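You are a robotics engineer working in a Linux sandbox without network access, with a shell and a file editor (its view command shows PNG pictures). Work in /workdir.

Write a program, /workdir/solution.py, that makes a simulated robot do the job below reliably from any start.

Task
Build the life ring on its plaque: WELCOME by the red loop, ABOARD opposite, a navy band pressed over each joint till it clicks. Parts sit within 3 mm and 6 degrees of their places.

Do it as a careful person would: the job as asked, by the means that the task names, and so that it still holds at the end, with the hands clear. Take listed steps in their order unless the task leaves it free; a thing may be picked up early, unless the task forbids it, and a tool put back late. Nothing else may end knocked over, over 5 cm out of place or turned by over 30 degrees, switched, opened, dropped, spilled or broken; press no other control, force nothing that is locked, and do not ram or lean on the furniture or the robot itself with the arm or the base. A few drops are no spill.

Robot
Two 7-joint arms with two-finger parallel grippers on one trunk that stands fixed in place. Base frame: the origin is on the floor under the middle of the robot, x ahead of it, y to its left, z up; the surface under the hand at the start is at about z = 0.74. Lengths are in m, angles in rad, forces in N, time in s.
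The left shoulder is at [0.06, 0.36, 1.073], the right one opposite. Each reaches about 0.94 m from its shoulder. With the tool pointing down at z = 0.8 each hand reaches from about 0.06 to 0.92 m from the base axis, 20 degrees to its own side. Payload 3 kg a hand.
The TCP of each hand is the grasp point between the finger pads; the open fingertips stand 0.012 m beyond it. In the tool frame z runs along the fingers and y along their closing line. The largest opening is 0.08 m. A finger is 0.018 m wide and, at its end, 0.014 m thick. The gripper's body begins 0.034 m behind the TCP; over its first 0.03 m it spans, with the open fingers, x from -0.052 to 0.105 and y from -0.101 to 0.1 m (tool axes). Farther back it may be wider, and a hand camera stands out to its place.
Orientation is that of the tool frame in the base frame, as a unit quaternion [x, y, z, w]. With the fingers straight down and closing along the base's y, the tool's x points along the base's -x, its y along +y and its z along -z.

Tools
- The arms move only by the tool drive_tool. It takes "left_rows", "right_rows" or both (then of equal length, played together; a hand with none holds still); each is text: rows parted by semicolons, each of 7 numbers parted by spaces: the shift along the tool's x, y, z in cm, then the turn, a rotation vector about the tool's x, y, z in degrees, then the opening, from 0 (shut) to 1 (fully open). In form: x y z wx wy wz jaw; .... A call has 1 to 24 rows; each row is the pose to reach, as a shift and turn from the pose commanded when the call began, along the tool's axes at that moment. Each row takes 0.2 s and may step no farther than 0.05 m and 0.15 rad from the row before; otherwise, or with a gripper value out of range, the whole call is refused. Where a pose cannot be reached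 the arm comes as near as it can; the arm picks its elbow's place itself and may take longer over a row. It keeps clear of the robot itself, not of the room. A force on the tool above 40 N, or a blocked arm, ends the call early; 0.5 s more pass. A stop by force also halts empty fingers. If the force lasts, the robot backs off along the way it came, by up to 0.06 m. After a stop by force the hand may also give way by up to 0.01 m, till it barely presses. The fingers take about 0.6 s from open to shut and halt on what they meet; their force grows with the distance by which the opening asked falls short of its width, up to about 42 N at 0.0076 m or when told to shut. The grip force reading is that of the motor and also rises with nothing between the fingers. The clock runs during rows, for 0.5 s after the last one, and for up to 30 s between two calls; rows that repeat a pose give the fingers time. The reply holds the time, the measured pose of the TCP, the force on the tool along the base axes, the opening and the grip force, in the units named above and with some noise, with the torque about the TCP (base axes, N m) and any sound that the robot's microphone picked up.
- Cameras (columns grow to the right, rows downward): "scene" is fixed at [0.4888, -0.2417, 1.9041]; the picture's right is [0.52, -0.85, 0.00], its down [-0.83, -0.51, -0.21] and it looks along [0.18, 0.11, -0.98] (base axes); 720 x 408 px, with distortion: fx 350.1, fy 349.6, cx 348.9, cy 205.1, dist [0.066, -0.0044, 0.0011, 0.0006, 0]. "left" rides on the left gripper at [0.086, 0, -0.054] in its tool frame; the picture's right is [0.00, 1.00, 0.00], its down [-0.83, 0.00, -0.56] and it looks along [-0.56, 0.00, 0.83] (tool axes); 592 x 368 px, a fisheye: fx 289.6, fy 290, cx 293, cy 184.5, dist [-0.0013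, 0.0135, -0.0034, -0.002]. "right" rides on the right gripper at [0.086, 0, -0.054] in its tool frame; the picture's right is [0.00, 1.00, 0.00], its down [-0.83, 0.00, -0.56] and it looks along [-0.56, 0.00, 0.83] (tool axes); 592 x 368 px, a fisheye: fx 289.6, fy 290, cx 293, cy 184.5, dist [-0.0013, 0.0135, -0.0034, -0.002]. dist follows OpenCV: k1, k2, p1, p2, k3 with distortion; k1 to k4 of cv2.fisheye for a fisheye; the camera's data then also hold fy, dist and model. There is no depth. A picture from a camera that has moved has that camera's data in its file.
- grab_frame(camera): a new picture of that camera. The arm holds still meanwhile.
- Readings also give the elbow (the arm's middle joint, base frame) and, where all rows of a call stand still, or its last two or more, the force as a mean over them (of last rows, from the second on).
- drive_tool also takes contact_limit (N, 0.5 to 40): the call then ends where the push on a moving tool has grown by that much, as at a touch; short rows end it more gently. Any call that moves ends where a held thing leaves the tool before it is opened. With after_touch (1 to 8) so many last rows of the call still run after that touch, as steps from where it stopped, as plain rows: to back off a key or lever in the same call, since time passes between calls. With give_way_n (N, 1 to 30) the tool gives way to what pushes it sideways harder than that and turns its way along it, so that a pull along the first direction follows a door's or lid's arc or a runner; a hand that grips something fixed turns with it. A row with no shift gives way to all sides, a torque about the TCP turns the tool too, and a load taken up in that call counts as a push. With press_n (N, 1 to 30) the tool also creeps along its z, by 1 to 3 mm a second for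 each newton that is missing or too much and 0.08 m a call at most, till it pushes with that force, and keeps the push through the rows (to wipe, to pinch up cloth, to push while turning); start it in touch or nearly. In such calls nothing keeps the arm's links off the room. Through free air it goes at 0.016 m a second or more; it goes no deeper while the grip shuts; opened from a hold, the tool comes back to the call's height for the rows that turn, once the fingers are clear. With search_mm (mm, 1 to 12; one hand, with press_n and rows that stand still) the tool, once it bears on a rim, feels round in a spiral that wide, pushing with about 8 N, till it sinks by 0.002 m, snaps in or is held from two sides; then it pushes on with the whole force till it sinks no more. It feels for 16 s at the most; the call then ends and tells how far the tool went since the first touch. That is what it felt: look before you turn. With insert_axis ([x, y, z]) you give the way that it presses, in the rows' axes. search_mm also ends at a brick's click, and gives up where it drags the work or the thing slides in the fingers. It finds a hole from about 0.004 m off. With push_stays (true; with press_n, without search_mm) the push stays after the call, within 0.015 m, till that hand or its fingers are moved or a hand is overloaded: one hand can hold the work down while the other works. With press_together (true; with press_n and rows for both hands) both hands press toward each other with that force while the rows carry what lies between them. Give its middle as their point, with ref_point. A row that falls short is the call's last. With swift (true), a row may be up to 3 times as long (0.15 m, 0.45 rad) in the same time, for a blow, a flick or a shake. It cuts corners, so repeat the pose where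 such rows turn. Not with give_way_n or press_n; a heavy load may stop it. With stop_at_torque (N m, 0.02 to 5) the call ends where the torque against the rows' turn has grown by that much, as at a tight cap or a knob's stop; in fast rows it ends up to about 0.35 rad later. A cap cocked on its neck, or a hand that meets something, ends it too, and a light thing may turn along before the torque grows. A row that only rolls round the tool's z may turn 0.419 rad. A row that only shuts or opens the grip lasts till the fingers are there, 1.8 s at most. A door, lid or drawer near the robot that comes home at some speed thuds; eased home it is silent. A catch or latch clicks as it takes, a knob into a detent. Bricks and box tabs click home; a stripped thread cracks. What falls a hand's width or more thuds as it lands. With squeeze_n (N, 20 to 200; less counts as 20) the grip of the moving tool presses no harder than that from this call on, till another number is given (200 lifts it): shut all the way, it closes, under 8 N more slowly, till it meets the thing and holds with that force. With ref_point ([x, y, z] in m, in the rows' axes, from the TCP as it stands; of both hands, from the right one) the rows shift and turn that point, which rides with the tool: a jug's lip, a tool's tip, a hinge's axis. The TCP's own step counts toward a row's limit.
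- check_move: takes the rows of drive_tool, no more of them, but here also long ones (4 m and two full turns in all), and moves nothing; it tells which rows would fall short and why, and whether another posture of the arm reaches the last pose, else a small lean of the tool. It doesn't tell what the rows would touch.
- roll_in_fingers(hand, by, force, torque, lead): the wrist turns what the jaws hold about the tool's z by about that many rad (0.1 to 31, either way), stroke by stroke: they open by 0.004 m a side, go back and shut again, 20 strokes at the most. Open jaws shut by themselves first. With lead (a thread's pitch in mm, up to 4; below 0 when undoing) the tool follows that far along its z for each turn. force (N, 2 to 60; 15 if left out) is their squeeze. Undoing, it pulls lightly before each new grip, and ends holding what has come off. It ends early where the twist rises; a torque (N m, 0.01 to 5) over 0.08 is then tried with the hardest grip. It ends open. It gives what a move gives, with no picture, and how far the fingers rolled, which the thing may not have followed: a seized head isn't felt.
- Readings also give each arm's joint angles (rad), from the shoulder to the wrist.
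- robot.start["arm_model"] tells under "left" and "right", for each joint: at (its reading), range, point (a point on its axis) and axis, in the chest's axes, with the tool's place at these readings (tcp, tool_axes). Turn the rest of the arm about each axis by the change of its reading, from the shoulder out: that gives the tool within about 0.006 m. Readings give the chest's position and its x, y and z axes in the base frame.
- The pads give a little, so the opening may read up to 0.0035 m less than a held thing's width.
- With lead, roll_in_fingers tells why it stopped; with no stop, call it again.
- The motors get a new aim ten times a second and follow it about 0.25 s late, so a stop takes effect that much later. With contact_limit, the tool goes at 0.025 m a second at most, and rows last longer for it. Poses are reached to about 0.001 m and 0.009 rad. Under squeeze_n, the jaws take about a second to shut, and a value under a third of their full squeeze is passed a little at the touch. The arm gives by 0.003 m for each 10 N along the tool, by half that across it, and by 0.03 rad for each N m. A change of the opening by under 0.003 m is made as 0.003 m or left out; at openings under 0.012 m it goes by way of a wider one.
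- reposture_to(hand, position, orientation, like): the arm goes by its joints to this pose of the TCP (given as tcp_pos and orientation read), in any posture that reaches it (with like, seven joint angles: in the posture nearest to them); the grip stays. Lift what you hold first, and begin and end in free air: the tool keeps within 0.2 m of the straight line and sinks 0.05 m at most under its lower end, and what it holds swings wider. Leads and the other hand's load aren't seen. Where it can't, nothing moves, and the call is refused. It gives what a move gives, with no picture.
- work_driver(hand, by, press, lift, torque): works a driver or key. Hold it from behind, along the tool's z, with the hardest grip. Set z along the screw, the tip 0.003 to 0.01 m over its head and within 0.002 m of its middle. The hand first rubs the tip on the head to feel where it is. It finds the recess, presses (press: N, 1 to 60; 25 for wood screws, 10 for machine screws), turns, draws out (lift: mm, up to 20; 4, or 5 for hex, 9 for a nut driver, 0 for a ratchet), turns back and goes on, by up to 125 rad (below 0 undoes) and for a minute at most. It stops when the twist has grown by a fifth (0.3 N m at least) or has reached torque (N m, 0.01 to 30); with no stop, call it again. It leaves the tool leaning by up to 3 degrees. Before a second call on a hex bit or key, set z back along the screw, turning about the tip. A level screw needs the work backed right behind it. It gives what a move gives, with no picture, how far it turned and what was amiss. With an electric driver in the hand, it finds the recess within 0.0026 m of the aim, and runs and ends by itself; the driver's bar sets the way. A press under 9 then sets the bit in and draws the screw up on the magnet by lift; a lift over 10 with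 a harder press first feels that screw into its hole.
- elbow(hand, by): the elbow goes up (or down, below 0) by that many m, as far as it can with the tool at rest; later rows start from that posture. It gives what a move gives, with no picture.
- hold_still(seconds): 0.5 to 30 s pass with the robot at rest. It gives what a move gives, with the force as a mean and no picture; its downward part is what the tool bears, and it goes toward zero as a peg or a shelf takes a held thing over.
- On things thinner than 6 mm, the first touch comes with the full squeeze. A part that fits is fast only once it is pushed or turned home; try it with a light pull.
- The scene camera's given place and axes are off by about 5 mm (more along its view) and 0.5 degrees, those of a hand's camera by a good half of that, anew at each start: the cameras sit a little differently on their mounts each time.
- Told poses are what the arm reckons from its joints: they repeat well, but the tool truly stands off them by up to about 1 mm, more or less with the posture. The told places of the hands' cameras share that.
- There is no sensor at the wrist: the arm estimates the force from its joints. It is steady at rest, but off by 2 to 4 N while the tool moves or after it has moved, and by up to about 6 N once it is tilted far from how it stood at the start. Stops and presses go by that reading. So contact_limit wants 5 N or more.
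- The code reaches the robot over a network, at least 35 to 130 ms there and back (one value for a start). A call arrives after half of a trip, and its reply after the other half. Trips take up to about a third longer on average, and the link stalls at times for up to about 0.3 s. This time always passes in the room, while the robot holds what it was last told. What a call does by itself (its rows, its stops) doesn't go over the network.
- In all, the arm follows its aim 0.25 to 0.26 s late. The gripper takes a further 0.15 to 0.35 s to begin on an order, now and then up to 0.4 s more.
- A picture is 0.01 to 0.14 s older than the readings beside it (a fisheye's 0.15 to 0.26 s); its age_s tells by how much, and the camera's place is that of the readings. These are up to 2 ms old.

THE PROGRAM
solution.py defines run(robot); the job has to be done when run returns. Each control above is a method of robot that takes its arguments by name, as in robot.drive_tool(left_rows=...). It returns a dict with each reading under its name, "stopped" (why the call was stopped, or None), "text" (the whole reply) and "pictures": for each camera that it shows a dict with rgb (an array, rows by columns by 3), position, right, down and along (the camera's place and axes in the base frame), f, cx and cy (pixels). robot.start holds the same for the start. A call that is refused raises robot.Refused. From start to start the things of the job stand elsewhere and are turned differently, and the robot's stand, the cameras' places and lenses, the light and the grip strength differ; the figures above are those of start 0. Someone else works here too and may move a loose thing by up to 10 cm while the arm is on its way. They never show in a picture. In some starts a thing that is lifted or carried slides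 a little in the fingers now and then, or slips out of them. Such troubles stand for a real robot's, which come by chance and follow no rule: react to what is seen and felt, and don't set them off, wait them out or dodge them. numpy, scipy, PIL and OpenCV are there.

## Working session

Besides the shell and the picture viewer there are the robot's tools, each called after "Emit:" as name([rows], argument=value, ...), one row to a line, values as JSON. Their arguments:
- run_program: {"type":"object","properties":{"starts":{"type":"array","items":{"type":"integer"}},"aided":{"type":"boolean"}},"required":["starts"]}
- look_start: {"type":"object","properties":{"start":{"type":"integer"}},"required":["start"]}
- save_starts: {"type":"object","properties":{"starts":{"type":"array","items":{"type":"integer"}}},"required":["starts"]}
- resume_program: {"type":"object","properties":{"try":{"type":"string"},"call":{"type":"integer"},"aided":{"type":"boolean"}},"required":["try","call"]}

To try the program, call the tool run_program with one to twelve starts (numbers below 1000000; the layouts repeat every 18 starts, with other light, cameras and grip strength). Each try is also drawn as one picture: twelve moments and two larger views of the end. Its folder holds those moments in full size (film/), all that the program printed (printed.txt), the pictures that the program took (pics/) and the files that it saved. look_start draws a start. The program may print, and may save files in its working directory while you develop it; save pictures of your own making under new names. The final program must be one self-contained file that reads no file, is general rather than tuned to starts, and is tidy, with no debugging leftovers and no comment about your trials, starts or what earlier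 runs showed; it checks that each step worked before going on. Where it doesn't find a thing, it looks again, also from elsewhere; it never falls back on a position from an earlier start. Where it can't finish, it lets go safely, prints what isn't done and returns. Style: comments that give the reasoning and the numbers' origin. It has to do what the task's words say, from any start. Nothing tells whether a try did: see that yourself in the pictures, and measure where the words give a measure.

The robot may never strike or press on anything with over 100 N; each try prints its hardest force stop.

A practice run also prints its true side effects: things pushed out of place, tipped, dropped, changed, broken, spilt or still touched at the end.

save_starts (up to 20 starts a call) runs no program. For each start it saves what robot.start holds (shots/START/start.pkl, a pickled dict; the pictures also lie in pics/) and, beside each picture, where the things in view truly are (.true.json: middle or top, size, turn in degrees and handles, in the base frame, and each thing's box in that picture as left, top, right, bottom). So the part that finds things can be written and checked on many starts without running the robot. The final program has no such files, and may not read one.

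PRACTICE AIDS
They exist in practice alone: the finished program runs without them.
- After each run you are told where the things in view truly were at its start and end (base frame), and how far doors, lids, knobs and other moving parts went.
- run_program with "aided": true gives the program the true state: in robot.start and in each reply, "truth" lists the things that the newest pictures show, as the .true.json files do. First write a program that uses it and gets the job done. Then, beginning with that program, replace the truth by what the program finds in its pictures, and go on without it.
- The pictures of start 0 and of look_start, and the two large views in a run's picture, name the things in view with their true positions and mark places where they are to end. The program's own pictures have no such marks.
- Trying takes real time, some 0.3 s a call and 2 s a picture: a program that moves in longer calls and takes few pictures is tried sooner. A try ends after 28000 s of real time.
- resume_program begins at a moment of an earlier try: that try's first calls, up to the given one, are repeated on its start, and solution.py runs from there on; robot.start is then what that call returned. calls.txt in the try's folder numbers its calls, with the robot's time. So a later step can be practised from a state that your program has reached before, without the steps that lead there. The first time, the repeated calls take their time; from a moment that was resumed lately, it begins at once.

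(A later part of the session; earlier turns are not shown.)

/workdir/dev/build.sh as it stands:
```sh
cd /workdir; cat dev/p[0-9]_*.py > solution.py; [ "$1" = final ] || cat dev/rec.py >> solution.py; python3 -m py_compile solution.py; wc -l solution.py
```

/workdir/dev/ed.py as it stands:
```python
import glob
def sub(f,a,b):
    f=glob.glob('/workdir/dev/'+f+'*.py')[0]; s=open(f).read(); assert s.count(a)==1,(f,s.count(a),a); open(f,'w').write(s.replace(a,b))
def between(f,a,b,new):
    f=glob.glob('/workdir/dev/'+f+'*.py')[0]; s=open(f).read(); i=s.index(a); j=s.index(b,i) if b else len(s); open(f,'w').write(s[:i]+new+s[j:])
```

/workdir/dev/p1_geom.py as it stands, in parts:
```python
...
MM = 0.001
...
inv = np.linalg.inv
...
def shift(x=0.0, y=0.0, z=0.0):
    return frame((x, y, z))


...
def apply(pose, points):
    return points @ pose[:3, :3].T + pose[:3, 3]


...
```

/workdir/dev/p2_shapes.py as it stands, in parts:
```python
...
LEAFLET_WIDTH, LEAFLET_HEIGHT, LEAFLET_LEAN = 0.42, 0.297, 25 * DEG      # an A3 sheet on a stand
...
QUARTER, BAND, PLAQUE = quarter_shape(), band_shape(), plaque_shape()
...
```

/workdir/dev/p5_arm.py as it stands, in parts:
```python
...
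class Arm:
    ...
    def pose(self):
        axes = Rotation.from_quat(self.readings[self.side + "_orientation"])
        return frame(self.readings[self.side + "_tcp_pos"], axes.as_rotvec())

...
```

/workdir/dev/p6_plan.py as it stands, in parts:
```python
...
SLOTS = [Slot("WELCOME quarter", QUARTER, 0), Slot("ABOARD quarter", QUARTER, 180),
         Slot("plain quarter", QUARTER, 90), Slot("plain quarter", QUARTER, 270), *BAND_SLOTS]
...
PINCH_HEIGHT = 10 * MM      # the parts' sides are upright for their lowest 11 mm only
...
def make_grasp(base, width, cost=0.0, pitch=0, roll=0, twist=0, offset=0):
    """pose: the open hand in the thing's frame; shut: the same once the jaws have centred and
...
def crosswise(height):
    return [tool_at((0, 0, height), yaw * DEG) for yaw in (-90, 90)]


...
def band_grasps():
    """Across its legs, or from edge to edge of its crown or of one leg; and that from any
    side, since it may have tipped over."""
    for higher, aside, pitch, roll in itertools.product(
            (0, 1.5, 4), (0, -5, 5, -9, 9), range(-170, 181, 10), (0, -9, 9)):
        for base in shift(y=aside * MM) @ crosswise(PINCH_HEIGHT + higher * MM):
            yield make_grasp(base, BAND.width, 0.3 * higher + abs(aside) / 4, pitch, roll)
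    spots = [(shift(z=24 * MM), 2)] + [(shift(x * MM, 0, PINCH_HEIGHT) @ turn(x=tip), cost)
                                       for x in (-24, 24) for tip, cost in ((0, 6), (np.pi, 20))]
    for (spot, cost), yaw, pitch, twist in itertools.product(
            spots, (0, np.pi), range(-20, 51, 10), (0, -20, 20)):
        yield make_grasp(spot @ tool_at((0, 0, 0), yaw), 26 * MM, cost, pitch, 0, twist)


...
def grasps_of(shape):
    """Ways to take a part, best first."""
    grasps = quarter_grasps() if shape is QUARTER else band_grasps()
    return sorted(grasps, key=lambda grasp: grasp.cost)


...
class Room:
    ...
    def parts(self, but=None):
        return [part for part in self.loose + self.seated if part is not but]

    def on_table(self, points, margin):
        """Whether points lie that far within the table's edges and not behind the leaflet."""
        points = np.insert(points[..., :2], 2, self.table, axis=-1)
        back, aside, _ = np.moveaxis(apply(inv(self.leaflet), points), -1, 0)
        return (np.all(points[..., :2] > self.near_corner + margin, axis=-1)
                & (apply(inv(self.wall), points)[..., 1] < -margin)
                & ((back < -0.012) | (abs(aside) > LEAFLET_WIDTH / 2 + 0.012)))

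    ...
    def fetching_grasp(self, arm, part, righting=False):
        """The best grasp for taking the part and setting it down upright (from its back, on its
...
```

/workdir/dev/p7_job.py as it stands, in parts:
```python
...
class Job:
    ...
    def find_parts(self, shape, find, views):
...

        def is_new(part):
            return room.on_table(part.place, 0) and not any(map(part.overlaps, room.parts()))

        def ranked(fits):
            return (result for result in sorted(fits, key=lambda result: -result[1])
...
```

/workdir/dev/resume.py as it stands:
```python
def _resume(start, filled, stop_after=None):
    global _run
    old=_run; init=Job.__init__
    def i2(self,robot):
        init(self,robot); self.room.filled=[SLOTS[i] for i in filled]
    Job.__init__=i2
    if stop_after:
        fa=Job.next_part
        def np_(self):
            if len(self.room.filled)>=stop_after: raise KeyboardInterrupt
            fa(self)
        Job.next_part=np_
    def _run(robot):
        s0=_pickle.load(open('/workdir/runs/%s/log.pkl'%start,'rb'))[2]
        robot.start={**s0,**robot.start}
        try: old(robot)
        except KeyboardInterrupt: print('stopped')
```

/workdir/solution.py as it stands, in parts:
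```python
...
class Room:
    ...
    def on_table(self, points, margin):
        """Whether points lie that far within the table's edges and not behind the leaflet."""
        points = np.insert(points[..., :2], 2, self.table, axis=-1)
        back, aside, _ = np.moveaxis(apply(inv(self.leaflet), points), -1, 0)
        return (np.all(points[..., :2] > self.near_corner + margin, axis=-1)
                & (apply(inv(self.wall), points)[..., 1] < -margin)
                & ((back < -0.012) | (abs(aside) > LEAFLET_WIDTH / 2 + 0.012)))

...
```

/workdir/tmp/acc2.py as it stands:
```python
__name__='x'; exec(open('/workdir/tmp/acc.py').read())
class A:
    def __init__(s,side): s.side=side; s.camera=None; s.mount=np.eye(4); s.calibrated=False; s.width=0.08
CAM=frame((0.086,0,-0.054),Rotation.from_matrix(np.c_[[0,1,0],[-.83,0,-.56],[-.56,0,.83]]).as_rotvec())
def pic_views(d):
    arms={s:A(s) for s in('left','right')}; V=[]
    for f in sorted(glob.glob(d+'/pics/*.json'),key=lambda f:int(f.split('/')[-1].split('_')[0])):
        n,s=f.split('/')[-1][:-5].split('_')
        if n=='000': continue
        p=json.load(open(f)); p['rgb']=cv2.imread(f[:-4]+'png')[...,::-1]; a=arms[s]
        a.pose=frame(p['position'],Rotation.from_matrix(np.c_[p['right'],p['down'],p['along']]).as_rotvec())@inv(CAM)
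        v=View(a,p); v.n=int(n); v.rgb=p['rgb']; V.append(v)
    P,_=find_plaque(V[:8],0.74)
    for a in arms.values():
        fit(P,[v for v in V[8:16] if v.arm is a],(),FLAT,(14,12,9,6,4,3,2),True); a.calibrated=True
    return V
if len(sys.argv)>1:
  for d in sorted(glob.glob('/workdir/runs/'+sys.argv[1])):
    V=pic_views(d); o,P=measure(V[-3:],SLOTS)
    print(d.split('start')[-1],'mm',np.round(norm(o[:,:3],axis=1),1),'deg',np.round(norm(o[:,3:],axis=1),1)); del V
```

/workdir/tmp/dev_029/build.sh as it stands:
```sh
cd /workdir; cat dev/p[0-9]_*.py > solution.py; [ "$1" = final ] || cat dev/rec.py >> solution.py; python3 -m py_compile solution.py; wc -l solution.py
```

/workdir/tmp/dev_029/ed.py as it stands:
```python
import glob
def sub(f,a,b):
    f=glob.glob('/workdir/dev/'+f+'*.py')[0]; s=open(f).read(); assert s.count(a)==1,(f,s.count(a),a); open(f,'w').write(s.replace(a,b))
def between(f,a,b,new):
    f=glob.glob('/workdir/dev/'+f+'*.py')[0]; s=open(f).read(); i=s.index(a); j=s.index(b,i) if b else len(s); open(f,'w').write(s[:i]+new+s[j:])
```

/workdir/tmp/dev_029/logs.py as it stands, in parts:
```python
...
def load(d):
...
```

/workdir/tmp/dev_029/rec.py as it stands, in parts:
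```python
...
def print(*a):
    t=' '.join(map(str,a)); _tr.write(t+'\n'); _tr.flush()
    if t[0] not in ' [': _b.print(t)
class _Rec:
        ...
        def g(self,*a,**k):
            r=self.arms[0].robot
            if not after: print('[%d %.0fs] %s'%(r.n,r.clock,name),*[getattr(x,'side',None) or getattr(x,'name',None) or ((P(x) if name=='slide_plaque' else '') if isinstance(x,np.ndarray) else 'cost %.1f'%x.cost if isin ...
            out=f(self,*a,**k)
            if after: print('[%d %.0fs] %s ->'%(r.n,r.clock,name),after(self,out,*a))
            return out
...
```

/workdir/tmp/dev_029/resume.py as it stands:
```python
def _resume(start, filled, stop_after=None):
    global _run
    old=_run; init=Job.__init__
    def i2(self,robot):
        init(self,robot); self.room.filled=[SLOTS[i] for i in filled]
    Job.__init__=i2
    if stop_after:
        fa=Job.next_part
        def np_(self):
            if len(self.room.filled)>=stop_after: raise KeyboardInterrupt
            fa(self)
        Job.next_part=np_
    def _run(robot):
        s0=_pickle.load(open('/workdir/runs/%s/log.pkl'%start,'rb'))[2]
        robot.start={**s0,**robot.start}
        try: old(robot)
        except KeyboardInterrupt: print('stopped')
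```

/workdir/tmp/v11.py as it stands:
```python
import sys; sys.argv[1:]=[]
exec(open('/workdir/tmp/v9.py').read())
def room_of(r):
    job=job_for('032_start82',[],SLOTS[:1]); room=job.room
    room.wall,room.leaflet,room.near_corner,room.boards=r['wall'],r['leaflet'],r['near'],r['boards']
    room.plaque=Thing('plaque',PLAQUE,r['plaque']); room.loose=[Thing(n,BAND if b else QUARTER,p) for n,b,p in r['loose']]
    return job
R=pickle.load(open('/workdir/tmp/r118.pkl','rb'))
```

```bash
cd /workdir; cat dev/p0_doc.py dev/p2_shapes.py dev/p4_find.py
```

```text
"""Builds the life ring on its plaque.

The steps follow the leaflet: WELCOME by the red loop, ABOARD opposite, the two plain
quarters, then a navy band pressed over each joint till it clicks.

The pegs leave under 1 mm of play, far less than the cameras are off on their mounts. So
the hand cameras are first calibrated on the plaque's anchor, and a held part is measured
against the plaque in one picture just before it goes down. A plaque that stands too far
away is slid nearer, and back at the end. A part that cannot be taken with a grasp fit for
mounting is first set down in front of the robot.

Every step is checked by sight, opening, force or sound. One that fails raises a Setback:
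the hands are freed, the table is surveyed anew, and the job goes on from what is found.
"""

# --------------------------------------------------------------------------------------
# Shapes. Their sizes are the kit's own, measured in calibrated close-up pictures.
# A part's frame: origin under its middle, x out from the ring's centre, y along the
# ring, z up. The plaque's frame: origin in the middle of its face, x toward the loop.
# --------------------------------------------------------------------------------------

RING_RADIUS = 88 * MM               # the ring's centre line, on which the pegs stand
QUARTER_HEIGHT = 28 * MM
PEG_HEIGHT = 12 * MM
PEG_RADIUS = 4 * MM
PEG_SPREAD = (27, 21, 14, 21)       # degrees off each quarter's middle, from the loop on
PLAQUE_RADIUS = 128 * MM
PLAQUE_THICKNESS = 14 * MM
BOARD_DEPTH, BOARD_WIDTH, BOARD_THICKNESS = 0.24, 0.31, 9 * MM
LEAFLET_WIDTH, LEAFLET_HEIGHT, LEAFLET_LEAN = 0.42, 0.297, 25 * DEG      # an A3 sheet on a stand


class Shape:
    """edges: middle, run and both face normals of each mesh edge, to find the outline;
    hulls: convex pieces, to draw what it hides; cloud: surface points, to keep clear of;
    contrast: weights of red, green and blue that rise across its outline, if any do."""

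    def __init__(self, edges, hulls, cloud, contrast=None, width=None):
        self.edges, self.hulls, self.cloud = edges, np.array(hulls), cloud
        self.contrast, self.width = contrast, width


def along_ring(degrees):
    return turn(z=degrees * DEG) @ shift(RING_RADIUS)


def on_arc(degrees):
    """From a quarter's frame to a like frame that far along it."""
    return shift(-RING_RADIUS) @ along_ring(degrees)


def arc(centre, radii, first, last, count):
    angles = np.linspace(first, last, count) * DEG
    return centre + np.c_[np.cos(angles), np.sin(angles)] * radii


def arch(half_width, shoulder, height, count):
    """Two upright sides joined by half an ellipse."""
    side = np.linspace((half_width, 0), (half_width, shoulder), 4)[:-1]
    dome = arc((0, shoulder), (half_width, height - shoulder), 0, 180, count)
    return np.r_[side, dome, side[::-1] * (-1, 1)]


def revolve(profile, degrees):
    section = np.insert(profile, 1, 0, axis=1)
    return np.array([apply(turn(z=angle * DEG), section) for angle in degrees])


def corners(box):
    return np.array(list(itertools.product(*box)), float)


def solid_edges(sections):
    """Edges of the solid through these closed sections: lengthwise ones, crosswise ones."""
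    following = np.roll(sections, -1, axis=1)
    middles = sections.mean(axis=1, keepdims=True)
    faces = np.cross(following[1:] - sections[:-1], sections[1:] - following[:-1])
    faces = unit(faces) * np.sign(np.sum(faces * (sections - middles)[:-1]))
    caps = []
    for end, inner in ((0, 1), (-1, -2)):
        normal = unit(np.cross(sections[end], following[end]).sum(axis=0))
        normal *= np.sign(normal @ (middles[end, 0] - middles[inner, 0]))
        caps.append(np.broadcast_to(normal, sections[:1].shape))
    capped = np.concatenate([caps[0], faces, caps[1]])
    lengthwise = ((sections[1:] + sections[:-1]) / 2, sections[1:] - sections[:-1],
                  faces, np.roll(faces, 1, axis=1))
    crosswise = ((sections + following) / 2, following - sections, capped[:-1], capped[1:])
    return np.stack(lengthwise, axis=2), np.stack(crosswise, axis=2)


def painted_edges(line):
    """Edges of a flat print that lies to the left of this line."""
    points = np.insert(line, 2, 0, axis=1)
    runs = np.diff(points, axis=0)
    outward = 1e-3 * unit(np.cross(runs, UP))
    return np.stack([points[:-1] + runs / 2, runs, outward + UP, outward - UP], axis=1)


def joined(edge_lists):
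    return np.concatenate([edges.reshape(-1, 4, 3) for edges in edge_lists])


def in_quarter(points):
    """Whether points lie within a quarter; the sizes are those of quarter_shape."""
    x, y, z = np.moveaxis(points + (RING_RADIUS, 0, 0), -1, 0)
    across, up = (np.hypot(x, y) - RING_RADIUS) / (22 * MM), (z - 11 * MM) / (17 * MM)
    return (abs(y) < x) & (z > 0) & (np.hypot(across, np.maximum(up, 0)) < 1)


def quarter_shape():
    profile = np.r_[arch(22, 11, 28, 17), np.linspace((-22, 0), (22, 0), 12)[1:-1]] * MM
    sections = revolve(profile + (RING_RADIUS, 0), np.linspace(-44.27, 44.27, 37))
    sections -= (RING_RADIUS, 0, 0)
    hulls = [sections[[i, i + 3], :23].reshape(-1, 3) for i in range(0, 36, 3)]
    cloud = sections[::2, :23:2].reshape(-1, 3)
    return Shape(joined(solid_edges(sections)), hulls, cloud, width=44 * MM)


def band_shape():
    profile = np.r_[arch(26.1, 12, 31.6, 19), arch(23.5, 11.3, 28.9, 19)[::-1]] * MM
    sections = np.array([np.insert(profile, 1, y * MM, axis=1)
                         for y in np.linspace(-12.8, 12.8, 7)])
    hulls = [sections[::6][:, [i, i + 2, -1 - i, -3 - i]].reshape(-1, 3) for i in range(0, 24, 2)]
    cloud = sections[::2, :25:2].reshape(-1, 3)
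    return Shape(joined(solid_edges(sections)), hulls, cloud, (0.65, 0.65, -0.4), 52 * MM)


def plaque_shape():
    line = np.linspace
    fluke = (-18.25, 37.3), (-1.76, 30.55), (-12.4, 22.3)
    half_anchor = [
        arc((31.7, 0), 8.54, 0, 150, 13), arc((31.7, 0), 4.92, 180, 0, 10),          # eye
        line((10, 3.3), (-29, 3.3), 20),                                             # shank
        line((10.94, 16.5), (10.94, 5), 7), line((16.45, 5), (16.45, 16.5), 7),      # stock
        arc((-7.9, 0), 31.68, 120, 180, 18), arc((-7.9, 0), 25.32, 169, 123, 12),    # arm
        line(fluke[1], fluke[0], 12)[1:-1], line(fluke[2], fluke[1], 12)[1:-1]]
    edges = [painted_edges(stroke * MM) for stroke in half_anchor]
    edges += [painted_edges(stroke[::-1] * (MM, -MM)) for stroke in half_anchor]
    rings = (4.08, 0), (4.08, 3.7), (4.08, 7.4), (4.08, 11), (3.2, 11.8)      # its top is chamfered
    peg = np.array([np.insert(arc((0, 0), r, 0, 330, 12), 2, z, axis=1) for r, z in rings])
    pegs = [peg * MM + apply(turn(z=(90 * k + side * spread) * DEG), np.array([RING_RADIUS, 0, 0]))
            for k, spread in enumerate(PEG_SPREAD) for side in (-1, 1)]
    for sections in pegs:
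        edges += solid_edges(sections)
    # Only the rope's inner side stands against the blue face; the loop's block hides some.
    rope = revolve(arc((122.3, 2.8), 3.3, 0, 330, 12) * MM, np.linspace(14, 346, 70))
    edges.append(solid_edges(rope)[0][:, 3:8])
    loop = np.mgrid[122:166:7, -16:17:8, 6:7].reshape(3, -1).T * MM
    face = np.mgrid[-128:129:8, -128:129:8, 0:1].reshape(3, -1).T * MM
    rim = np.insert(arc((0, 0), PLAQUE_RADIUS, 0, 357, 120), 2, 0, axis=1)
    cloud = np.concatenate([face[norm(face, axis=1) <= PLAQUE_RADIUS], rim, loop,
                            *(sections[::2, ::3].reshape(-1, 3) for sections in pegs)])
    block = corners(((116, 142), (-17, 17), (-14, 9))) * MM
    return Shape(joined(edges), [block], cloud, (-0.2, 0.3, 0.8))


QUARTER, BAND, PLAQUE = quarter_shape(), band_shape(), plaque_shape()


def hand_boxes(opening):
    """The hand as boxes in the tool frame, after the robot's data and side views of it:
    both fingertips, both finger shanks, body, wrist, rear housing and camera."""
    half = opening / 2 / MM
    fingers = [((-width, width), sorted(side * (half + np.array(span))), height)
               for width, span, height in ((9, (0, 14), (-12, 12)), (11, (2, 27), (-40, -12)))
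               for side in (-1, 1)]
    return MM * np.array(fingers + [((-22, 22), (-102, 102), (-75, -35)),
                                    ((-30, 30), (-100, 100), (-165, -75)),
                                    ((-53, -22), (-17, 17), (-88, -43)),
                                    ((22, 108), (-15, 15), (-100, -47))])


class Thing:
    def __init__(self, name, shape, pose):
        self.name, self.shape, self.pose = name, shape, pose

    @property
    def place(self):
        return self.pose[:3, 3]

    @property
    def cloud(self):
        return apply(self.pose, self.shape.cloud)

    @property
    def upturned(self):
        return self.pose[2, 2] < -0.5

    def at(self, pose):
        return Thing(self.name, self.shape, pose)

    def overlaps(self, other):
        """Whether two parts of a kind claim the same space, so that only one can be real."""
        if self.shape is not other.shape:
            return False
        if self.shape is BAND:
            return norm(self.cloud.mean(axis=0) - other.cloud.mean(axis=0)) < 0.018
        core = np.array([on_arc(angle)[:3, 3] + 0.014 * UP for angle in range(-35, 36, 10)])
        return in_quarter(apply(inv(other.pose) @ self.pose, core)).any()


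# --------------------------------------------------------------------------------------
# Finding: the pictures are laid out as seen from above and searched by colour and form
# --------------------------------------------------------------------------------------

CELL = 2.5 * MM
GRID = np.moveaxis(np.mgrid[0.3:1.15:CELL, -0.75:0.75:CELL], 0, 2)      # more than the arms reach
UPTURNED = "upturned quarter"
UPSIDE_DOWN = shift(z=QUARTER_HEIGHT) @ turn(x=np.pi)


def ramp(value, low, high):
    return np.clip((value - low) / (high - low), 0, 1)


# Colours are told by ratios, which hold in light and shade; 15 levels damp the grain.
# Each ramp spans the gap between a material's ratio and that of its surroundings.

def navy(image):
    r, g, b = np.moveaxis(image, -1, 0)
    return ramp((b - g) / (b + 15), 0.06, 0.18) * (g - r < 0.25 * (b - r) + 5)


def blue(image):
    r, _, b = np.moveaxis(image, -1, 0)
    return ramp((b - r) / (b + 15), 0, 1)


def red(image):
    r, g, _ = np.moveaxis(image, -1, 0)
    return ramp((r - g) / (r + 15), 0.28, 0.45)


def wood(image):
    _, g, b = np.moveaxis(image, -1, 0)
    return ramp((g - b) / (g + 15), 0.05, 0.13)


def lightness(image):
    return np.log(image.min(axis=-1) + 15)


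def disc(width):
    return cv2.getStructuringElement(cv2.MORPH_ELLIPSE, (int(width / CELL) | 1,) * 2)


def light_bars(image):
    """What is lighter than its surroundings and under 0.08 m wide, lettering filled in."""
    light = cv2.morphologyEx(lightness(image), cv2.MORPH_CLOSE, disc(0.012))
    return ramp(cv2.morphologyEx(light, cv2.MORPH_TOPHAT, disc(0.08)), 0.02, 0.3) ** 0.5


def blue_strokes(image):
    return ramp(cv2.morphologyEx(blue(image), cv2.MORPH_TOPHAT, disc(0.018)), 0.04, 0.15)


def step(values, axis, width):
    """By how much the values rise along an axis, between strips of that width."""
    cells = round(width / CELL)
    kernel = np.r_[-np.ones(cells), 0, np.ones(cells)][None] / cells
    return cv2.filter2D(values, -1, kernel if axis else kernel.T)


def paper_edge(image):
    return np.clip(step(lightness(image), 0, 0.005) / 0.1, -1, 1) * (1 - grown(wood(image), 4))


def print_on_paper(image):
    return ramp(cv2.morphologyEx(lightness(image), cv2.MORPH_BLACKHAT, disc(0.02)), 0.1, 0.3)


def wall_foot(image):
    """The table's grey is bluish, the wall's warm."""
    r, _, b = np.moveaxis(cv2.blur(image, (1, 9)), -1, 0)
    warmth = step((r - b) / (r + b + 15), 1, 0.01)
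    return np.clip(warmth / 0.12, -1, 1) * (abs(warmth) < 0.2)


def seen(views, points, measure):
    """The mean of a measure of the colours at these points; near pictures count most."""
    total, weights = 0, 1e-3
    for view in views:
        pixels = view.project(points)
        nearness = ramp(norm(points - view.pose[:3, 3], axis=-1), 0.75, 0.3)
        weight = nearness ** 2 * ~marked(view.hand, pixels)
        total = total + weight * measure(sample(cv2.blur(view.image, (3, 3)), pixels))
        weights = weights + weight
    return np.float32(total / weights)


def chart(views, height, measure):
    return seen(views, np.insert(GRID, 2, height, axis=2), measure)


def patch(x, y):
    return np.mgrid[x[0]:x[1]:1.7 * MM, y[0]:y[1]:1.7 * MM, 0:1].reshape(3, -1).T


def likely_poses(zones, degrees, height, count, apart=0.04):
    """Slides and turns a pattern over the charts and returns its best poses.
    A zone is (chart, points in the pattern's frame, weight of the chart's mean there)."""
    half = int(max(norm(points, axis=1).max() for _, points, _ in zones) / CELL) + 2
    scores = np.zeros((len(degrees), *GRID.shape[:2]), np.float32)
    for score, angle in zip(scores, degrees):
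        for values, points, weight in zones:
            kernel = np.zeros((2 * half + 1,) * 2, np.float32)
            cells = np.round(apply(turn(z=angle * DEG), points)[:, :2] / CELL).astype(int) + half
            np.add.at(kernel, tuple(cells.T), weight / len(points))
            score += cv2.filter2D(values, -1, kernel, borderType=cv2.BORDER_CONSTANT)
    best, poses = scores.max(axis=0), []
    for _ in range(count):
        row, column = np.unravel_index(best.argmax(), best.shape)
        angle = degrees[scores[:, row, column].argmax()]
        poses.append(frame((*GRID[row, column], height), (0, 0, angle * DEG)))
        best[norm(GRID - GRID[row, column], axis=2) < apart] = -np.inf
    return poses


def nearest_views(views, place, count=4):
    """The pictures that show this place from nearest by."""
    def distance(view):
        hidden = marked(view.hand, view.project(place[None]))[0]
        return norm(view.pose[:3, 3] - place) + 0.2 * hidden
    return sorted(views, key=distance)[:count]


def find_wall(views, table):
    """The foot of the wall at the table's left end; its y axis points into the wall."""
    values = chart(views, table, wall_foot) * (GRID[..., 1] > 0)
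    zone = values, patch((-0.35, 0.35), (-0.002, 0.003)), 1
    # The colour changes at the table's edge, which stands 17 mm off the wall; 10 are counted on.
    return likely_poses([zone], range(-4, 5, 2), table, 1)[0] @ shift(y=0.01)


def find_table_edges(views, table):
    """x of the front edge, with the wooden floor beyond it; y of the right, by the blue cloth."""
    grey = chart(views, table, lambda image: (1 - wood(image)) * (blue(image) < 0.4))
    front = np.argmax(np.median(grey, axis=1) > 0.5)
    right = np.argmax(np.percentile(grey, 70, axis=0) > 0.5)
    return GRID[front, right]


def find_leaflet(views, table):
    """The middle of the leaflet's lower edge; it leans back along its x axis."""
    half = LEAFLET_WIDTH / 2
    edges = chart(views, table, paper_edge)
    line = patch((-0.003, 0.004), (-half - 0.05, half + 0.05))
    within = abs(line[:, 1]) < half
    zones = [(edges, line[within], 1), (np.maximum(edges, 0), line[~within], -0.3),
             (chart(views, table, print_on_paper), patch((0.03, 0.12), (-half, half)), 1)]
    return likely_poses(zones, range(-20, 21), table, 1)[0]


def find_boards(views, table):
    values = chart(views, table + BOARD_THICKNESS, wood)
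    area = patch((-BOARD_DEPTH / 2, BOARD_DEPTH / 2), (-BOARD_WIDTH / 2, BOARD_WIDTH / 2))
    return likely_poses([(values, area, 1)], range(-90, 90, 3), table, 2, BOARD_WIDTH)


def find_plaque(views, table, filled=()):
    """Looks for the anchor with the red loop over it; returns the plaque and its score."""
    face = table + PLAQUE_THICKNESS
    anchor = PLAQUE.edges[norm(PLAQUE.edges[:, 0], axis=1) < 0.05, 0]
    zones = [(chart(views, face, blue_strokes), anchor, 2),
             (chart(views, face + 0.008, red), patch((0.118, 0.14), (-0.014, 0.014)), 1)]
    fits = []
    for pose in likely_poses(zones, range(0, 360, 5), face, 3):
        seated = [Thing(slot.name, slot.shape, pose @ along_ring(slot.degrees)) for slot in filled]
        fits += [fit(Thing("plaque", PLAQUE, pose), [view], seated, FLAT)
                 for view in nearest_views(views, pose[:3, 3], 2)]
    return best_of(fits)


def find_quarters(views, ground, area, others):
    """Returns (quarter, score) for each light, curved bar in that area of the chart."""
    values = chart(views, ground + 0.022, light_bars) * area
    points = patch((-0.08, 0.05), (-0.11, 0.11))
    radius = norm(points + (RING_RADIUS, 0, 0), axis=1)
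    beyond = np.maximum(abs(radius - RING_RADIUS) - QUARTER.width / 2,
                        (abs(np.arcsin(points[:, 1] / radius)) - np.pi / 4) * radius)
    zones = [(values, points[beyond < 0], 1), (values, points[abs(beyond - 0.013) < 0.007], -1)]
    found = []
    for pose in likely_poses(zones, range(0, 360, 8), ground, 8, 0.06):
        # Its shaded foot shows poorly, so the fit starts with and without a board under it.
        near, fits = nearest_views(views, pose[:3, 3]), []
        for side, height in itertools.product((np.eye(4), UPSIDE_DOWN), (BOARD_THICKNESS, 0)):
            guess = Thing("quarter", QUARTER, shift(z=height) @ pose @ side)
            level, _ = fit(guess, near, others, ON_GROUND, (12, 10, 7, 5))
            fits += [fit(level, near, others, LOOSE, reaches)
                     for reaches in ((4, 3, 2), (10, 7, 5, 3, 2))]
            if best_of(fits)[1] > EXACT:
                break
        found.append(best_of(fits))
    return found


def find_bands(views, ground, area, others):
    """Returns (band, score) for each navy patch: standing, on its side or on its back."""
    values, around = chart(views, ground + 0.022, navy), patch((-0.05, 0.05), (-0.05, 0.05))
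    zones = [(values * area, around[norm(around, axis=1) < 0.022], 1),
             (values, around[norm(around, axis=1) > 0.04], -1.5)]      # not a cloth's edge
    points = BAND.cloud[np.r_[0:13:2, 14:25:2, 39:52:2]] * (0.93, 0.75, 0.95)
    centring = shift(*-points.mean(axis=0))
    rests = [turn(z=yaw * DEG) @ turn(x=tip * DEG) @ centring
             for tip, span in ((0, 180), (90, 360), (180, 180)) for yaw in range(0, span, 12)]
    bodies = np.array([apply(rest, points) for rest in rests])
    # Each patch's surroundings are carved into cells that are navy from all sides.
    cells = np.moveaxis(np.mgrid[-26:27, -26:27, -10:30], 0, 3)
    middles = np.mgrid[-8:9, -8:9, 4:20:2].reshape(3, -1).T
    covered = middles[:, None, None] + np.round(bodies / CELL).astype(int) - cells[0, 0, 0]
    found = []
    for spot in likely_poses(zones, [0], ground, 10, 0.03):
        near = nearest_views(views, spot[:3, 3])
        solid = seen(near, spot[:3, 3] + cells * CELL, navy)
        scores = solid[tuple(np.moveaxis(covered, -1, 0))].mean(axis=2)
        if scores.max() < 0.5:
            continue
        # Of the poses that lie within those cells, the true one also covers them.
        poses = [spot @ shift(*middles[best] * CELL) @ rest
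                 for best, rest in zip(scores.argmax(axis=0), rests)]
        gains = [(navy(view.image) - 0.4) * (1 - view.hand) for view in near]
        poses.sort(key=lambda pose: -sum(gain[view.silhouette(BAND.hulls, pose) > 0].sum()
                                         for view, gain in zip(near, gains)))
        found.append(best_of(fit(Thing("band", BAND, pose), near, others, LOOSE, (7, 5, 4, 3, 2))
                             for pose in poses[:4]))
    return found


def read_quarter(quarter, views):
    """Names a quarter by the print on its top: WELCOME is navy, ABOARD red. The top is sampled
    each millimetre; unlike a shadow, ink is darker than what lies 4 mm to either side of it."""
    if quarter.upturned:
        return UPTURNED
    profile = arc((RING_RADIUS, 11 * MM), (22 * MM, 17 * MM), 60, 120, 20)
    top = apply(quarter.pose, revolve(profile, np.linspace(-33, 33, 100)) - (RING_RADIUS, 0, 0))

    def ink(image, channel):
        paper = cv2.morphologyEx(image[..., channel], cv2.MORPH_CLOSE, np.ones((9, 1), np.uint8))
        return np.maximum(0.98 - (image[..., channel] + 1) / (paper + 1), 0)

    near = nearest_views(views, quarter.place, 2)
    in_red, in_green = (seen(near, top, functools.partial(ink, channel=channel))[4:-4].mean()
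                        for channel in (0, 1))
    if in_green < 0.003:      # letters take away 0.7 % of the light even when blurred by distance
        return "plain quarter"
    return "ABOARD quarter" if in_green > 1.6 * in_red else "WELCOME quarter"
```

```bash
cd /workdir; cat tmp/v20.py; cat tmp/v21.py; cat tmp/v9.py; cat > tmp/v23.py <<'E'
exec(open('/workdir/tmp/v11.py').read())
for r in pickle.load(open('/workdir/tmp/r146.pkl','rb')):
    for n,b,p in r['loose']:
        print(n, np.round(apply(inv(r['leaflet']),p[:3,3]),4), PP(p), PP(r['leaflet']))
E
python3 tmp/v23.py; sed -n 500,570p runs/042_start146/calls.txt | cut -c1-110; ls runs | awk -F'start' '{ if ($2%18==2) print }'
```

```text
import sys; sys.argv[1:]=[]
exec(open('/workdir/tmp/v9.py').read())
V=pic_views('/workdir/runs/042_start146'); D={v.n:v for v in V}
S=surveys(V); print([W[0].n for W in S])
pl=np.array([0.842,-0.153,0.759]); F=[s for s in SLOTS if s.degrees!=225]
C=[v for v in V if v.n>500 and v.tool[0,3]>0.73 and v.tool[2,3]<0.985]; print([v.n for v in C])
for W in S[5:10]:
    job=job_for('032_start82',W,F); room=job.room
    room.wall,room.leaflet=find_wall(W,.74),find_leaflet(W,.74); room.near_corner=find_table_edges(W,.74)
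    R=find_bands(W,.74,room.on_table(GRID,0.01),[])
    print(W[0].n,PP(room.leaflet),[(PP(p.pose),np.round(p.pose[:3,2],1),round(s,2),bool(room.on_table(p.place,0))) for p,s in R if norm(p.place[:2]-pl[:2])<0.06])
cv2.imwrite('/workdir/tmp/a.png',np.vstack([np.hstack([crop(v,[],pl,65,3) for v in C[i:i+3]]) for i in (0,3)])[...,::-1])
import sys; sys.argv[1:]=[]
exec(open('/workdir/tmp/v9.py').read())
V=pic_views('/workdir/runs/042_start146'); D={v.n:v for v in V}
W=surveys(V)[6]; F=[s for s in SLOTS if s.degrees!=225]
job=job_for('032_start82',W,F); room=job.room; job.survey()
b=Thing('band',BAND,frame((0.843,-0.153,0.742),(0,0,15*DEG)))
for vs in ([649,652],[649],[652],[694,697]):
    p,s=refit([b],[D[n] for n in vs],[],[LOOSE]); print(vs,PP(p.pose),round(s,2))
pickle.dump([dict(wall=room.wall,leaflet=room.leaflet,near=room.near_corner,boards=room.boards,plaque=room.plaque.pose,loose=[('band',True,p.pose)])],open('/workdir/tmp/r146.pkl','wb'))
sys_argv=__import__('sys').argv; args=sys_argv[1:]; del sys_argv[1:]
exec(open('/workdir/tmp/acc2.py').read())
import pickle
def job_for(logrun,W,filled):
    rd=dict(pickle.load(open('/workdir/runs/%s/log.pkl'%logrun,'rb'))[2]); arms=[Arm(NoRobot,s,rd) for s in('left','right')]
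    for a in arms: a.calibrated=True
    job=Job.__new__(Job); job.arms=arms; job.room=Room(arms); job.room.filled=list(filled); job.overlook=lambda:list(W); job.look_at=lambda *a,**k:[]; job.home=None
    return job
def surveys(V):
    H=[v for v in V[:8]+V[16:] if v.tool[2,3]>0.985]; return [H[i:i+8] for i in range(0,len(H),8)]
if args==['115']:
    V=pic_views('/workdir/runs/035_start115'); job=job_for('032_start79',surveys(V)[1],SLOTS[:1]); job.survey(); room=job.room; arm=job.arms[0]
    part=next(p for p in room.loose if p.name[0]=='A'); print(PP(room.plaque.pose),PP(part.pose))
    g=room.direct_grasp(arm,part,[SLOTS[1]]); seat=room.seats(SLOTS[1])[0]; print(g.cost,PP(g.pose),arm.model.limits[6])
    for g in grasps_of(QUARTER)[:2]:
      for sw in (-0.1,-0.35,-0.6,0.15):
        T=seat@g.pose; q,ok=arm.model.solve([T,T@shift(z=-HOVER)],sw); print(sw,np.round(q[:,6],3),ok,room.links_clear(arm,q))
if args==['118']:
    V=pic_views('/workdir/runs/035_start118'); D={v.n:v for v in V}
    for W in surveys(V)[4:]:
        job=job_for('032_start82',W,SLOTS[:1]); room=job.room
        room.wall,room.leaflet=find_wall(W,.74),find_leaflet(W,.74); room.near_corner=find_table_edges(W,.74)
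        F=find_quarters(W,.74,room.on_table(GRID,0.01),[])
        print(W[0].n,'wall',PP(room.wall),[(i,PP(p.pose),p.upturned,round(s,2)) for i,(p,s) in enumerate(F) if norm(p.place[:2]-(0.52,0.5))<0.08])
band [ 0.0254 -0.2146  0.0023] [842.9, -149.6, 742.3] [2.2, 10.8, 21.5] [817.5, 65.0, 740.0] [0.0, 0.0, -0.0]
500 842.5 s hold_still
501 842.6 s grab_frame
502 844.4 s reposture_to
503 845.5 s hold_still
504 845.6 s grab_frame
505 847.6 s reposture_to
506 848.7 s hold_still
507 848.8 s grab_frame
508 851.6 s reposture_to
509 852.7 s hold_still
510 852.8 s grab_frame
511 854.6 s reposture_to
512 855.8 s hold_still
513 855.9 s grab_frame
514 881.1 s reposture_to
515 882.2 s hold_still
516 882.3 s grab_frame
517 885.0 s reposture_to
518 886.1 s hold_still
519 886.2 s grab_frame
520 889.5 s reposture_to
521 890.6 s hold_still
522 890.7 s grab_frame
523 893.4 s reposture_to
524 894.5 s hold_still
525 894.6 s grab_frame
526 897.7 s reposture_to
527 898.8 s hold_still
528 898.9 s grab_frame
529 900.9 s reposture_to
530 902.0 s hold_still
531 902.1 s grab_frame
532 904.9 s reposture_to
533 906.0 s hold_still
534 906.1 s grab_frame
535 908.4 s reposture_to
536 909.5 s hold_still
537 909.6 s grab_frame
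538 911.7 s reposture_to
539 912.8 s hold_still
540 912.9 s grab_frame
541 914.9 s reposture_to
542 916.0 s hold_still
543 916.1 s grab_frame
544 918.9 s reposture_to
545 920.0 s hold_still
546 920.1 s grab_frame
547 922.4 s reposture_to
548 923.5 s hold_still
549 923.6 s grab_frame
550 948.7 s reposture_to
551 949.8 s hold_still
552 949.9 s grab_frame
553 952.6 s reposture_to
554 953.7 s hold_still
555 953.8 s grab_frame
556 957.1 s reposture_to
557 958.2 s hold_still
558 958.3 s grab_frame
559 961.0 s reposture_to
560 962.1 s hold_still
561 962.2 s grab_frame
562 965.5 s reposture_to
563 966.6 s hold_still
564 966.7 s grab_frame
565 969.4 s reposture_to
566 970.5 s hold_still
567 970.6 s grab_frame
568 973.8 s reposture_to
569 974.9 s hold_still
570 975.0 s grab_frame
006_start2
014_start20
015_start2
018_start2
023_start38
028_start56
030_start74
033_start92
040_start110
041_start128
042_start146
```

```bash
cd /workdir; cat > tmp/e.py <<'E'
exec(open('/workdir/dev/ed.py').read())
sub('p6','''    side, since it may have tipped over."""
    for higher, aside, pitch, roll in itertools.product(
            (0, 1.5, 4), (0, -5, 5, -9, 9), range(-170, 181, 10), (0, -9, 9)):
        for base in shift(y=aside * MM) @ crosswise(PINCH_HEIGHT + higher * MM):
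            yield make_grasp(base, BAND.width, 0.3 * higher + abs(aside) / 4, pitch, roll)
''','''    side, since it may have tipped over. Twisted jaws hold it by two corners only: they
    are a last resort for a band that stands close against something."""
    leans = [(pitch, 0) for pitch in range(-170, 181, 10)]
    leans += itertools.product(range(-50, 51, 10), (-14, 14, -25, 25))
    for higher, aside, (pitch, twist), roll in itertools.product(
            (0, 1.5, 4), (0, -5, 5, -9, 9), leans, (0, -9, 9)):
        cost = 0.3 * higher + abs(aside) / 4 + abs(twist) / 3
        for base in shift(y=aside * MM) @ crosswise(PINCH_HEIGHT + higher * MM):
            yield make_grasp(base, BAND.width, cost, pitch, roll, twist)
''')
sub('p6','''(abs(aside) > LEAFLET_WIDTH / 2 + 0.012)))''','''(abs(aside) > LEAFLET_WIDTH / 2 + margin)))''')
sub('p7','''        def is_new(part):
            return room.on_table(part.place, 0) and not any(map(part.overlaps, room.parts()))
''','''        def is_new(part):
            on_table = room.on_table(part.place, -0.01)      # the edges are known no better
            return on_table and not any(map(part.overlaps, room.parts()))
''')
E
python3 tmp/e.py; cat > tmp/v24.py <<'E'
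exec(open('/workdir/tmp/v11.py').read())
import time
r=pickle.load(open('/workdir/tmp/r146.pkl','rb'))[0]
t=time.time(); print(len(grasps_of(BAND)),time.time()-t)
job=room_of(r); self=job.room; self.filled=[s for s in SLOTS if s.degrees!=225]; part=self.loose[0]
for arm in job.arms:
    t=time.time(); g=self.fetching_grasp(arm,part)
    print(arm.side,'grasp',g and (round(g.cost,1),PP(part.pose@g.pose),np.round((part.pose@g.pose)[:3,2],2)),time.time()-t)
E
sh dev/build.sh; python3 tmp/v24.py; cat dev/p5_arm.py
```

```text
2032 solution.py
7440 0.8645486831665039
left grasp None 6.816040992736816
right grasp (14.0, '[841.1, -154.7, 762.6] [51.0, 5.2, -89.7]', array([ 0.05,  0.78, -0.62])) 3.53157901763916
# --------------------------------------------------------------------------------------
# Arms
# --------------------------------------------------------------------------------------

FULL_OPENING = 0.08
EASY_REACH = 0.76       # from the shoulder, fingers down on the table; 0.79 m at full stretch


class Setback(Exception):
    """A step did not work; the job looks again and goes on from what it finds."""


class Refusal(Setback):
    """The robot would not make a move."""


class Kinematics:
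    """The arm's model from robot.start, worked for many postures at once."""

    def __init__(self, model, chest):
        self.rest = np.array(model["at"])
        self.points = apply(chest, np.array(model["point"]))
        self.axes = unit(np.array(model["axis"]) @ chest[:3, :3].T)
        axes = Rotation.from_matrix(np.array(model["tool_axes"]).T)
        self.tool = chest @ frame(model["tcp"], axes.as_rotvec())
        self.shoulder = self.points[0]
        self.outward = np.sign(self.shoulder[1])
        # Near a joint's end the arm swings its elbow far out, so plans stay 0.2 rad inside
        # (0.3 at the last joint, which takes up the corrections).
        # By its links' offsets the elbow is straight at 0.47 rad; it stays bent too.
        self.limits = np.array(model["range"]) + (0.2, -0.2)
        self.limits[6] += (0.1, -0.1)
        self.limits[3, 0] = 0.47 + 0.25
        # Balls of 6 cm radius cover the links: (joint that moves it last, its middle).
        points, axes = self.points, self.axes
        forearm = axes[4] * np.sign(axes[4] @ (points[4] - points[3]))
        inner_side = axes[5] * np.sign(axes[5, 1]) * -self.outward
        self.balls = [(2, points[3] - 0.06 * axes[3]), (2, points[3] + 0.06 * axes[3]),
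                      (3, points[4] - 0.28 * forearm), (4, points[4] - 0.2 * forearm),
                      (4, points[4]), (4, points[4] + 0.075 * inner_side),
                      *((6, apply(self.tool, np.array([0, 0, z]))) for z in (-0.16, -0.225))]

    def links(self, joints):
        """How each link is displaced from the model's posture: (7, postures, 4, 4)."""
        moved, links = np.eye(4), []
        for point, axis, change in zip(self.points, self.axes, (joints - self.rest).T):
            own = np.tile(np.eye(4), (len(joints), 1, 1))
            own[:, :3, :3] = Rotation.from_rotvec(change[:, None] * axis).as_matrix()
            own[:, :3, 3] = point - own[:, :3, :3] @ point
            moved = moved @ own
            links.append(moved)
        return np.array(links)

    def bodies(self, joints):
        """The tool's pose and the balls' middles for each posture."""
        links = self.links(np.atleast_2d(joints))
        balls = [links[joint, :, :3] @ np.append(point, 1) for joint, point in self.balls]
        return links[6] @ self.tool, np.stack(balls, axis=1)

    def solve(self, tools, swivel, slack=0.0):
        """Elbow-up postures for these tool poses, with joint 3 held at swivel (below 0 the
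        elbow leans inward), and which of them are in reach. It takes damped Newton steps from
        a half-stretched posture; a turn counts by the hand's length, 0.3 m."""
        tools = np.array(tools)
        wrists = tools[:, :3, 3] - 0.2 * tools[:, :3, 2] - self.shoulder
        heading = np.arctan2(wrists[:, 1], wrists[:, 0])
        yaw = np.arctan2(-tools[:, 0, 1], tools[:, 1, 1])
        joints = np.tile([0, 0.6, swivel, 1.8, 0, 0.8, 0], (len(tools), 1))
        joints[:, 0] = -self.outward * heading - swivel
        joints[:, 6] = self.outward * (yaw - heading)
        free = [0, 1, 3, 4, 5, 6]
        for _ in range(16):
            links = self.links(joints)
            now = links[6] @ self.tool
            twist = Rotation.from_matrix(tools[:, :3, :3] @ now[:, :3, :3].transpose(0, 2, 1))
            error = np.c_[tools[:, :3, 3] - now[:, :3, 3], 0.3 * twist.as_rotvec()]
            if abs(error).max() < 1e-5:
                break
            axes = np.einsum("jnab,jb->nja", links[free][..., :3, :3], self.axes[free])
            points = np.einsum("jnab,jb->nja", links[free][..., :3, :],
                               np.insert(self.points[free], 3, 1, axis=1))
            slopes = np.concatenate([np.cross(axes, now[:, None, :3, 3] - points), 0.3 * axes], 2)
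            step = np.linalg.solve(slopes @ slopes.transpose(0, 2, 1) + 1e-5 * np.eye(6),
                                   slopes @ error[..., None])[..., 0]
            joints[:, free] += step / np.maximum(abs(step).max(axis=1, keepdims=True) / 0.4, 1)
        middle = self.limits[6].mean()
        joints[:, 6] = middle + wrap(joints[:, 6] - middle)
        low, high = (self.limits + (-slack, slack)).T
        inside = np.all((joints > low) & (joints < high), axis=1)
        return joints, inside & (norm(error, axis=1) < 3e-4)


class Arm:
    def __init__(self, robot, side, readings):
        self.robot, self.side, self.readings = robot, side, readings
        axes = Rotation.from_matrix(np.array(readings["chest axes"]).T)
        chest = frame(readings["chest position"], axes.as_rotvec())
        self.model = Kinematics(readings["arm_model"][side], chest)
        self.camera = None          # its told place in the tool frame
        self.mount = np.eye(4)      # and how it truly stands off that
        self.calibrated = False
        self.jaw = self.width       # the opening that rows ask for
        self.load = None            # the part held, with its pose in the tool frame
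        self.clicked = False        # since it took that part
        self.clicks = 0             # in all

    @property
    def pose(self):
        axes = Rotation.from_quat(self.readings[self.side + "_orientation"])
        return frame(self.readings[self.side + "_tcp_pos"], axes.as_rotvec())

    @property
    def joints(self):
        return np.array(self.readings[self.side + "_joint angles"])

    @property
    def width(self):
        return self.readings[self.side + "_width"]

    @property
    def holding(self):
        return self.jaw == 0 and self.width > 0.018      # nothing is held by less than 25 mm

    @property
    def force(self):
        return np.array(self.readings[self.side + "_contact_force"])

    def call(self, control, **arguments):
        """Runs a control and tells whether it ran to its end."""
        try:
            reply = getattr(self.robot, control)(**arguments)
        except self.robot.Refused as refusal:
            raise Refusal(f"{control} was refused: {refusal}") from None
        self.readings.update(reply)
        if self.side + "_mean force" in reply:
            self.readings[self.side + "_contact_force"] = reply[self.side + "_mean force"]
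        if any(sound in str(reply.get("heard")) for sound in ("snap", "click")):
            self.clicked = True
            self.clicks += 1
        if "left the tool" in str(reply["stopped"]):
            self.wait(1)      # the fingers are still shutting
            if not self.holding:
                raise Setback(f"something slipped from the {self.side} hand")
        return not reply["stopped"]

    def drive(self, poses, **options):
        """Rows count from the pose last commanded, but are worked out from the measured one:
        so each call also takes out what the last one missed, and a push is kept up."""
        start = inv(self.pose)
        rows = [np.r_[offset_of(start @ pose) * np.repeat([100, 1 / DEG], 3),
                      min(self.jaw / FULL_OPENING, 1)] for pose in poses]
        text = "; ".join(" ".join(f"{number:.4f}" for number in row) for row in rows)
        return self.call("drive_tool", **{self.side + "_rows": text}, **options)

    def slide(self, goal, speed=0.08, **options):
        """A short straight move. Two rows at rest end it, since pictures are 0.26 s old."""
        distance, angle = gap(self.pose, goal)
        count = min(int(max(distance / (0.2 * speed), angle / 0.08)) + 1, 22)
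        return self.drive(between(self.pose, goal, count + 1)[1:] + [goal, goal], **options)

    def rise(self, height, **options):
        return self.slide(shift(z=height) @ self.pose, **options)

    def push(self, force, **options):
        """Pushes down for 2 s, then eases off. For each newton the joints give by 0.5 mm upward
        and 0.09 mm outward; the hand aims against both, so that the push itself is straight."""
        give = (0.5 * UP + 0.09 * unit((self.pose[:3, 3] - self.model.shoulder) * (1, 1, 0))) * MM
        axis = -unit(give) @ self.pose[:3, :3]
        self.drive([self.pose] * 10, press_n=force, insert_axis=axis.tolist(), **options)
        self.slide(shift(*give * max(self.force[2], 0)) @ self.pose)

    def set_jaw(self, opening):
        if opening != self.jaw:
            self.jaw = opening
            if not self.drive([self.pose] * 3):      # a stop may have halted the fingers
                self.drive([self.pose] * 3)

    def swing_to(self, tool, joints):
        """Goes by the joints. A wide swing that the robot refuses is made in two halves."""
        quaternion = Rotation.from_matrix(tool[:3, :3]).as_quat()
        try:
            return self.call("reposture_to", hand=self.side, position=tool[:3, 3].tolist(),
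                             orientation=quaternion.tolist(), like=joints.tolist())
        except Refusal:
            if abs(joints - self.joints).max() < 0.8:
                raise
        halfway = (self.joints + joints) / 2
        (midway,), _ = self.model.bodies(halfway)
        return self.swing_to(midway, halfway) and self.swing_to(tool, joints)

    def wait(self, seconds=0.5):
        self.call("hold_still", seconds=seconds)

    def look(self):
        return View(self, self.robot.grab_frame(camera=self.side)["pictures"][self.side])
```

```bash
cd /workdir; cat > tmp/e.py <<'E'
exec(open('/workdir/dev/ed.py').read())
sub('p6','''((back < -0.012) | (abs(aside)''','''((back < -margin) | (abs(aside)''')
E
python3 tmp/e.py; sh dev/build.sh; cat dev/resume.py >> solution.py; ls runs/030_start74/log.pkl; echo "_resume('030_start74',[0,1,2,3,4,5,7])" >> solution.py; python3 - <<'E'
import pickle
for r in ('030_start74','032_start82'):
    s=pickle.load(open('/workdir/runs/%s/log.pkl'%r,'rb'))[2]; print(r,s['chest position'],s['chest axes'], list(s.keys()))
E
```

```text
2032 solution.pyls: cannot access 'runs/030_start74/log.pkl': No such file or directory
Traceback (most recent call last):
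  File "<stdin>", line 3, in <module>
FileNotFoundError: [Errno 2] No such file or directory: '/workdir/runs/030_start74/log.pkl'
```

```bash
cd /workdir; sh dev/build.sh; cat dev/resume.py >> solution.py; echo "_resume('032_start82',[0,1,2,3,4,5,7])" >> solution.py; tail -3 solution.py
```

```text
2032 solution.py
        try: old(robot)
        except KeyboardInterrupt: print('stopped')
_resume('032_start82',[0,1,2,3,4,5,7])
```

Emit:
resume_program(try="042_start146", call=548)

```text
start 146: the program ran to its end; ended at 2453 s after 508 calls; force stops 0; side effects: none; picture: runs/043_start146/film.png
truly, at the start (base frame, m): round plaque middle [0.617, 0.066, 0.753], turned -87.0 degrees; welcome ring quarter middle [0.662, 0.473, 0.763], turned -118.0 degrees; aboard ring quarter middle [0.51, 0.479, 0.761], turned -120.0 degrees; plain ring quarter middle [0.692, -0.347, 0.763], turned -57.0 degrees; plain ring quarter middle [0.562, -0.349, 0.763], turned 89.0 degrees; navy band middle [0.755, 0.27, 0.761], turned -26.0 degrees; navy band middle [0.609, 0.254, 0.761], turned 61.0 degrees; navy band middle [0.74, -0.213, 0.765], turned 179.0 degrees; navy band middle [0.598, -0.141, 0.761], turned -84.0 degrees; life ring parts board middle [0.646, -0.303, 0.744], turned -94.0 degrees; life ring parts board middle [0.64, 0.399, 0.744], turned -93.0 degrees; leaflet middle [0.91, 0.065, 0.873], turned -90.0 degrees
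truly, at the end (base frame, m): round plaque middle [0.608, 0.057, 0.753], turned -89.0 degrees; welcome ring quarter middle [0.669, 0.059, 0.768], turned -89.0 degrees; aboard ring quarter middle [0.512, 0.055, 0.768], turned 92.0 degrees; plain ring quarter middle [0.589, 0.136, 0.768], turned 1.0 degrees; plain ring quarter middle [0.591, -0.022, 0.768], turned -179.0 degrees; navy band middle [0.526, 0.118, 0.77], turned 91.0 degrees; navy band middle [0.651, 0.12, 0.77], turned 1.0 degrees; navy band middle [0.827, -0.142, 0.758], turned 155.0 degrees; navy band middle [0.653, -0.003, 0.77], turned -89.0 degrees; life ring parts board middle [0.646, -0.303, 0.744], turned -94.0 degrees; life ring parts board middle [0.64, 0.399, 0.744], turned -93.0 degrees; shredded paper tuft middle [0.328, -0.716, 0.983], turned -60.0 degrees
Looking again: the band lies where no hand can take it.
Looking again: the band lies where no hand can take it.
Looking again: the band had to be moved clear.
Looking again: the band lies where no hand can take it.
Looking again: the band lies where no hand can take it.
Looking again: the band had to be moved clear.
Looking again: the band lies where no hand can take it.
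Looking again: the band lies where no hand can take it.
Looking again: the band lies where no hand can take it.
Looking again: the band lies where no hand can take it.
Looking again: the band lies where no hand can take it.
Looking again: the band lies where no hand can take it.
Looking again: the band lies where no hand can take it.
Looking again: the band lies where no hand can take it.
Looking again: the band lies where no hand can take it.
Not done: band at 225 degrees (the band lies where no hand can take it).
```

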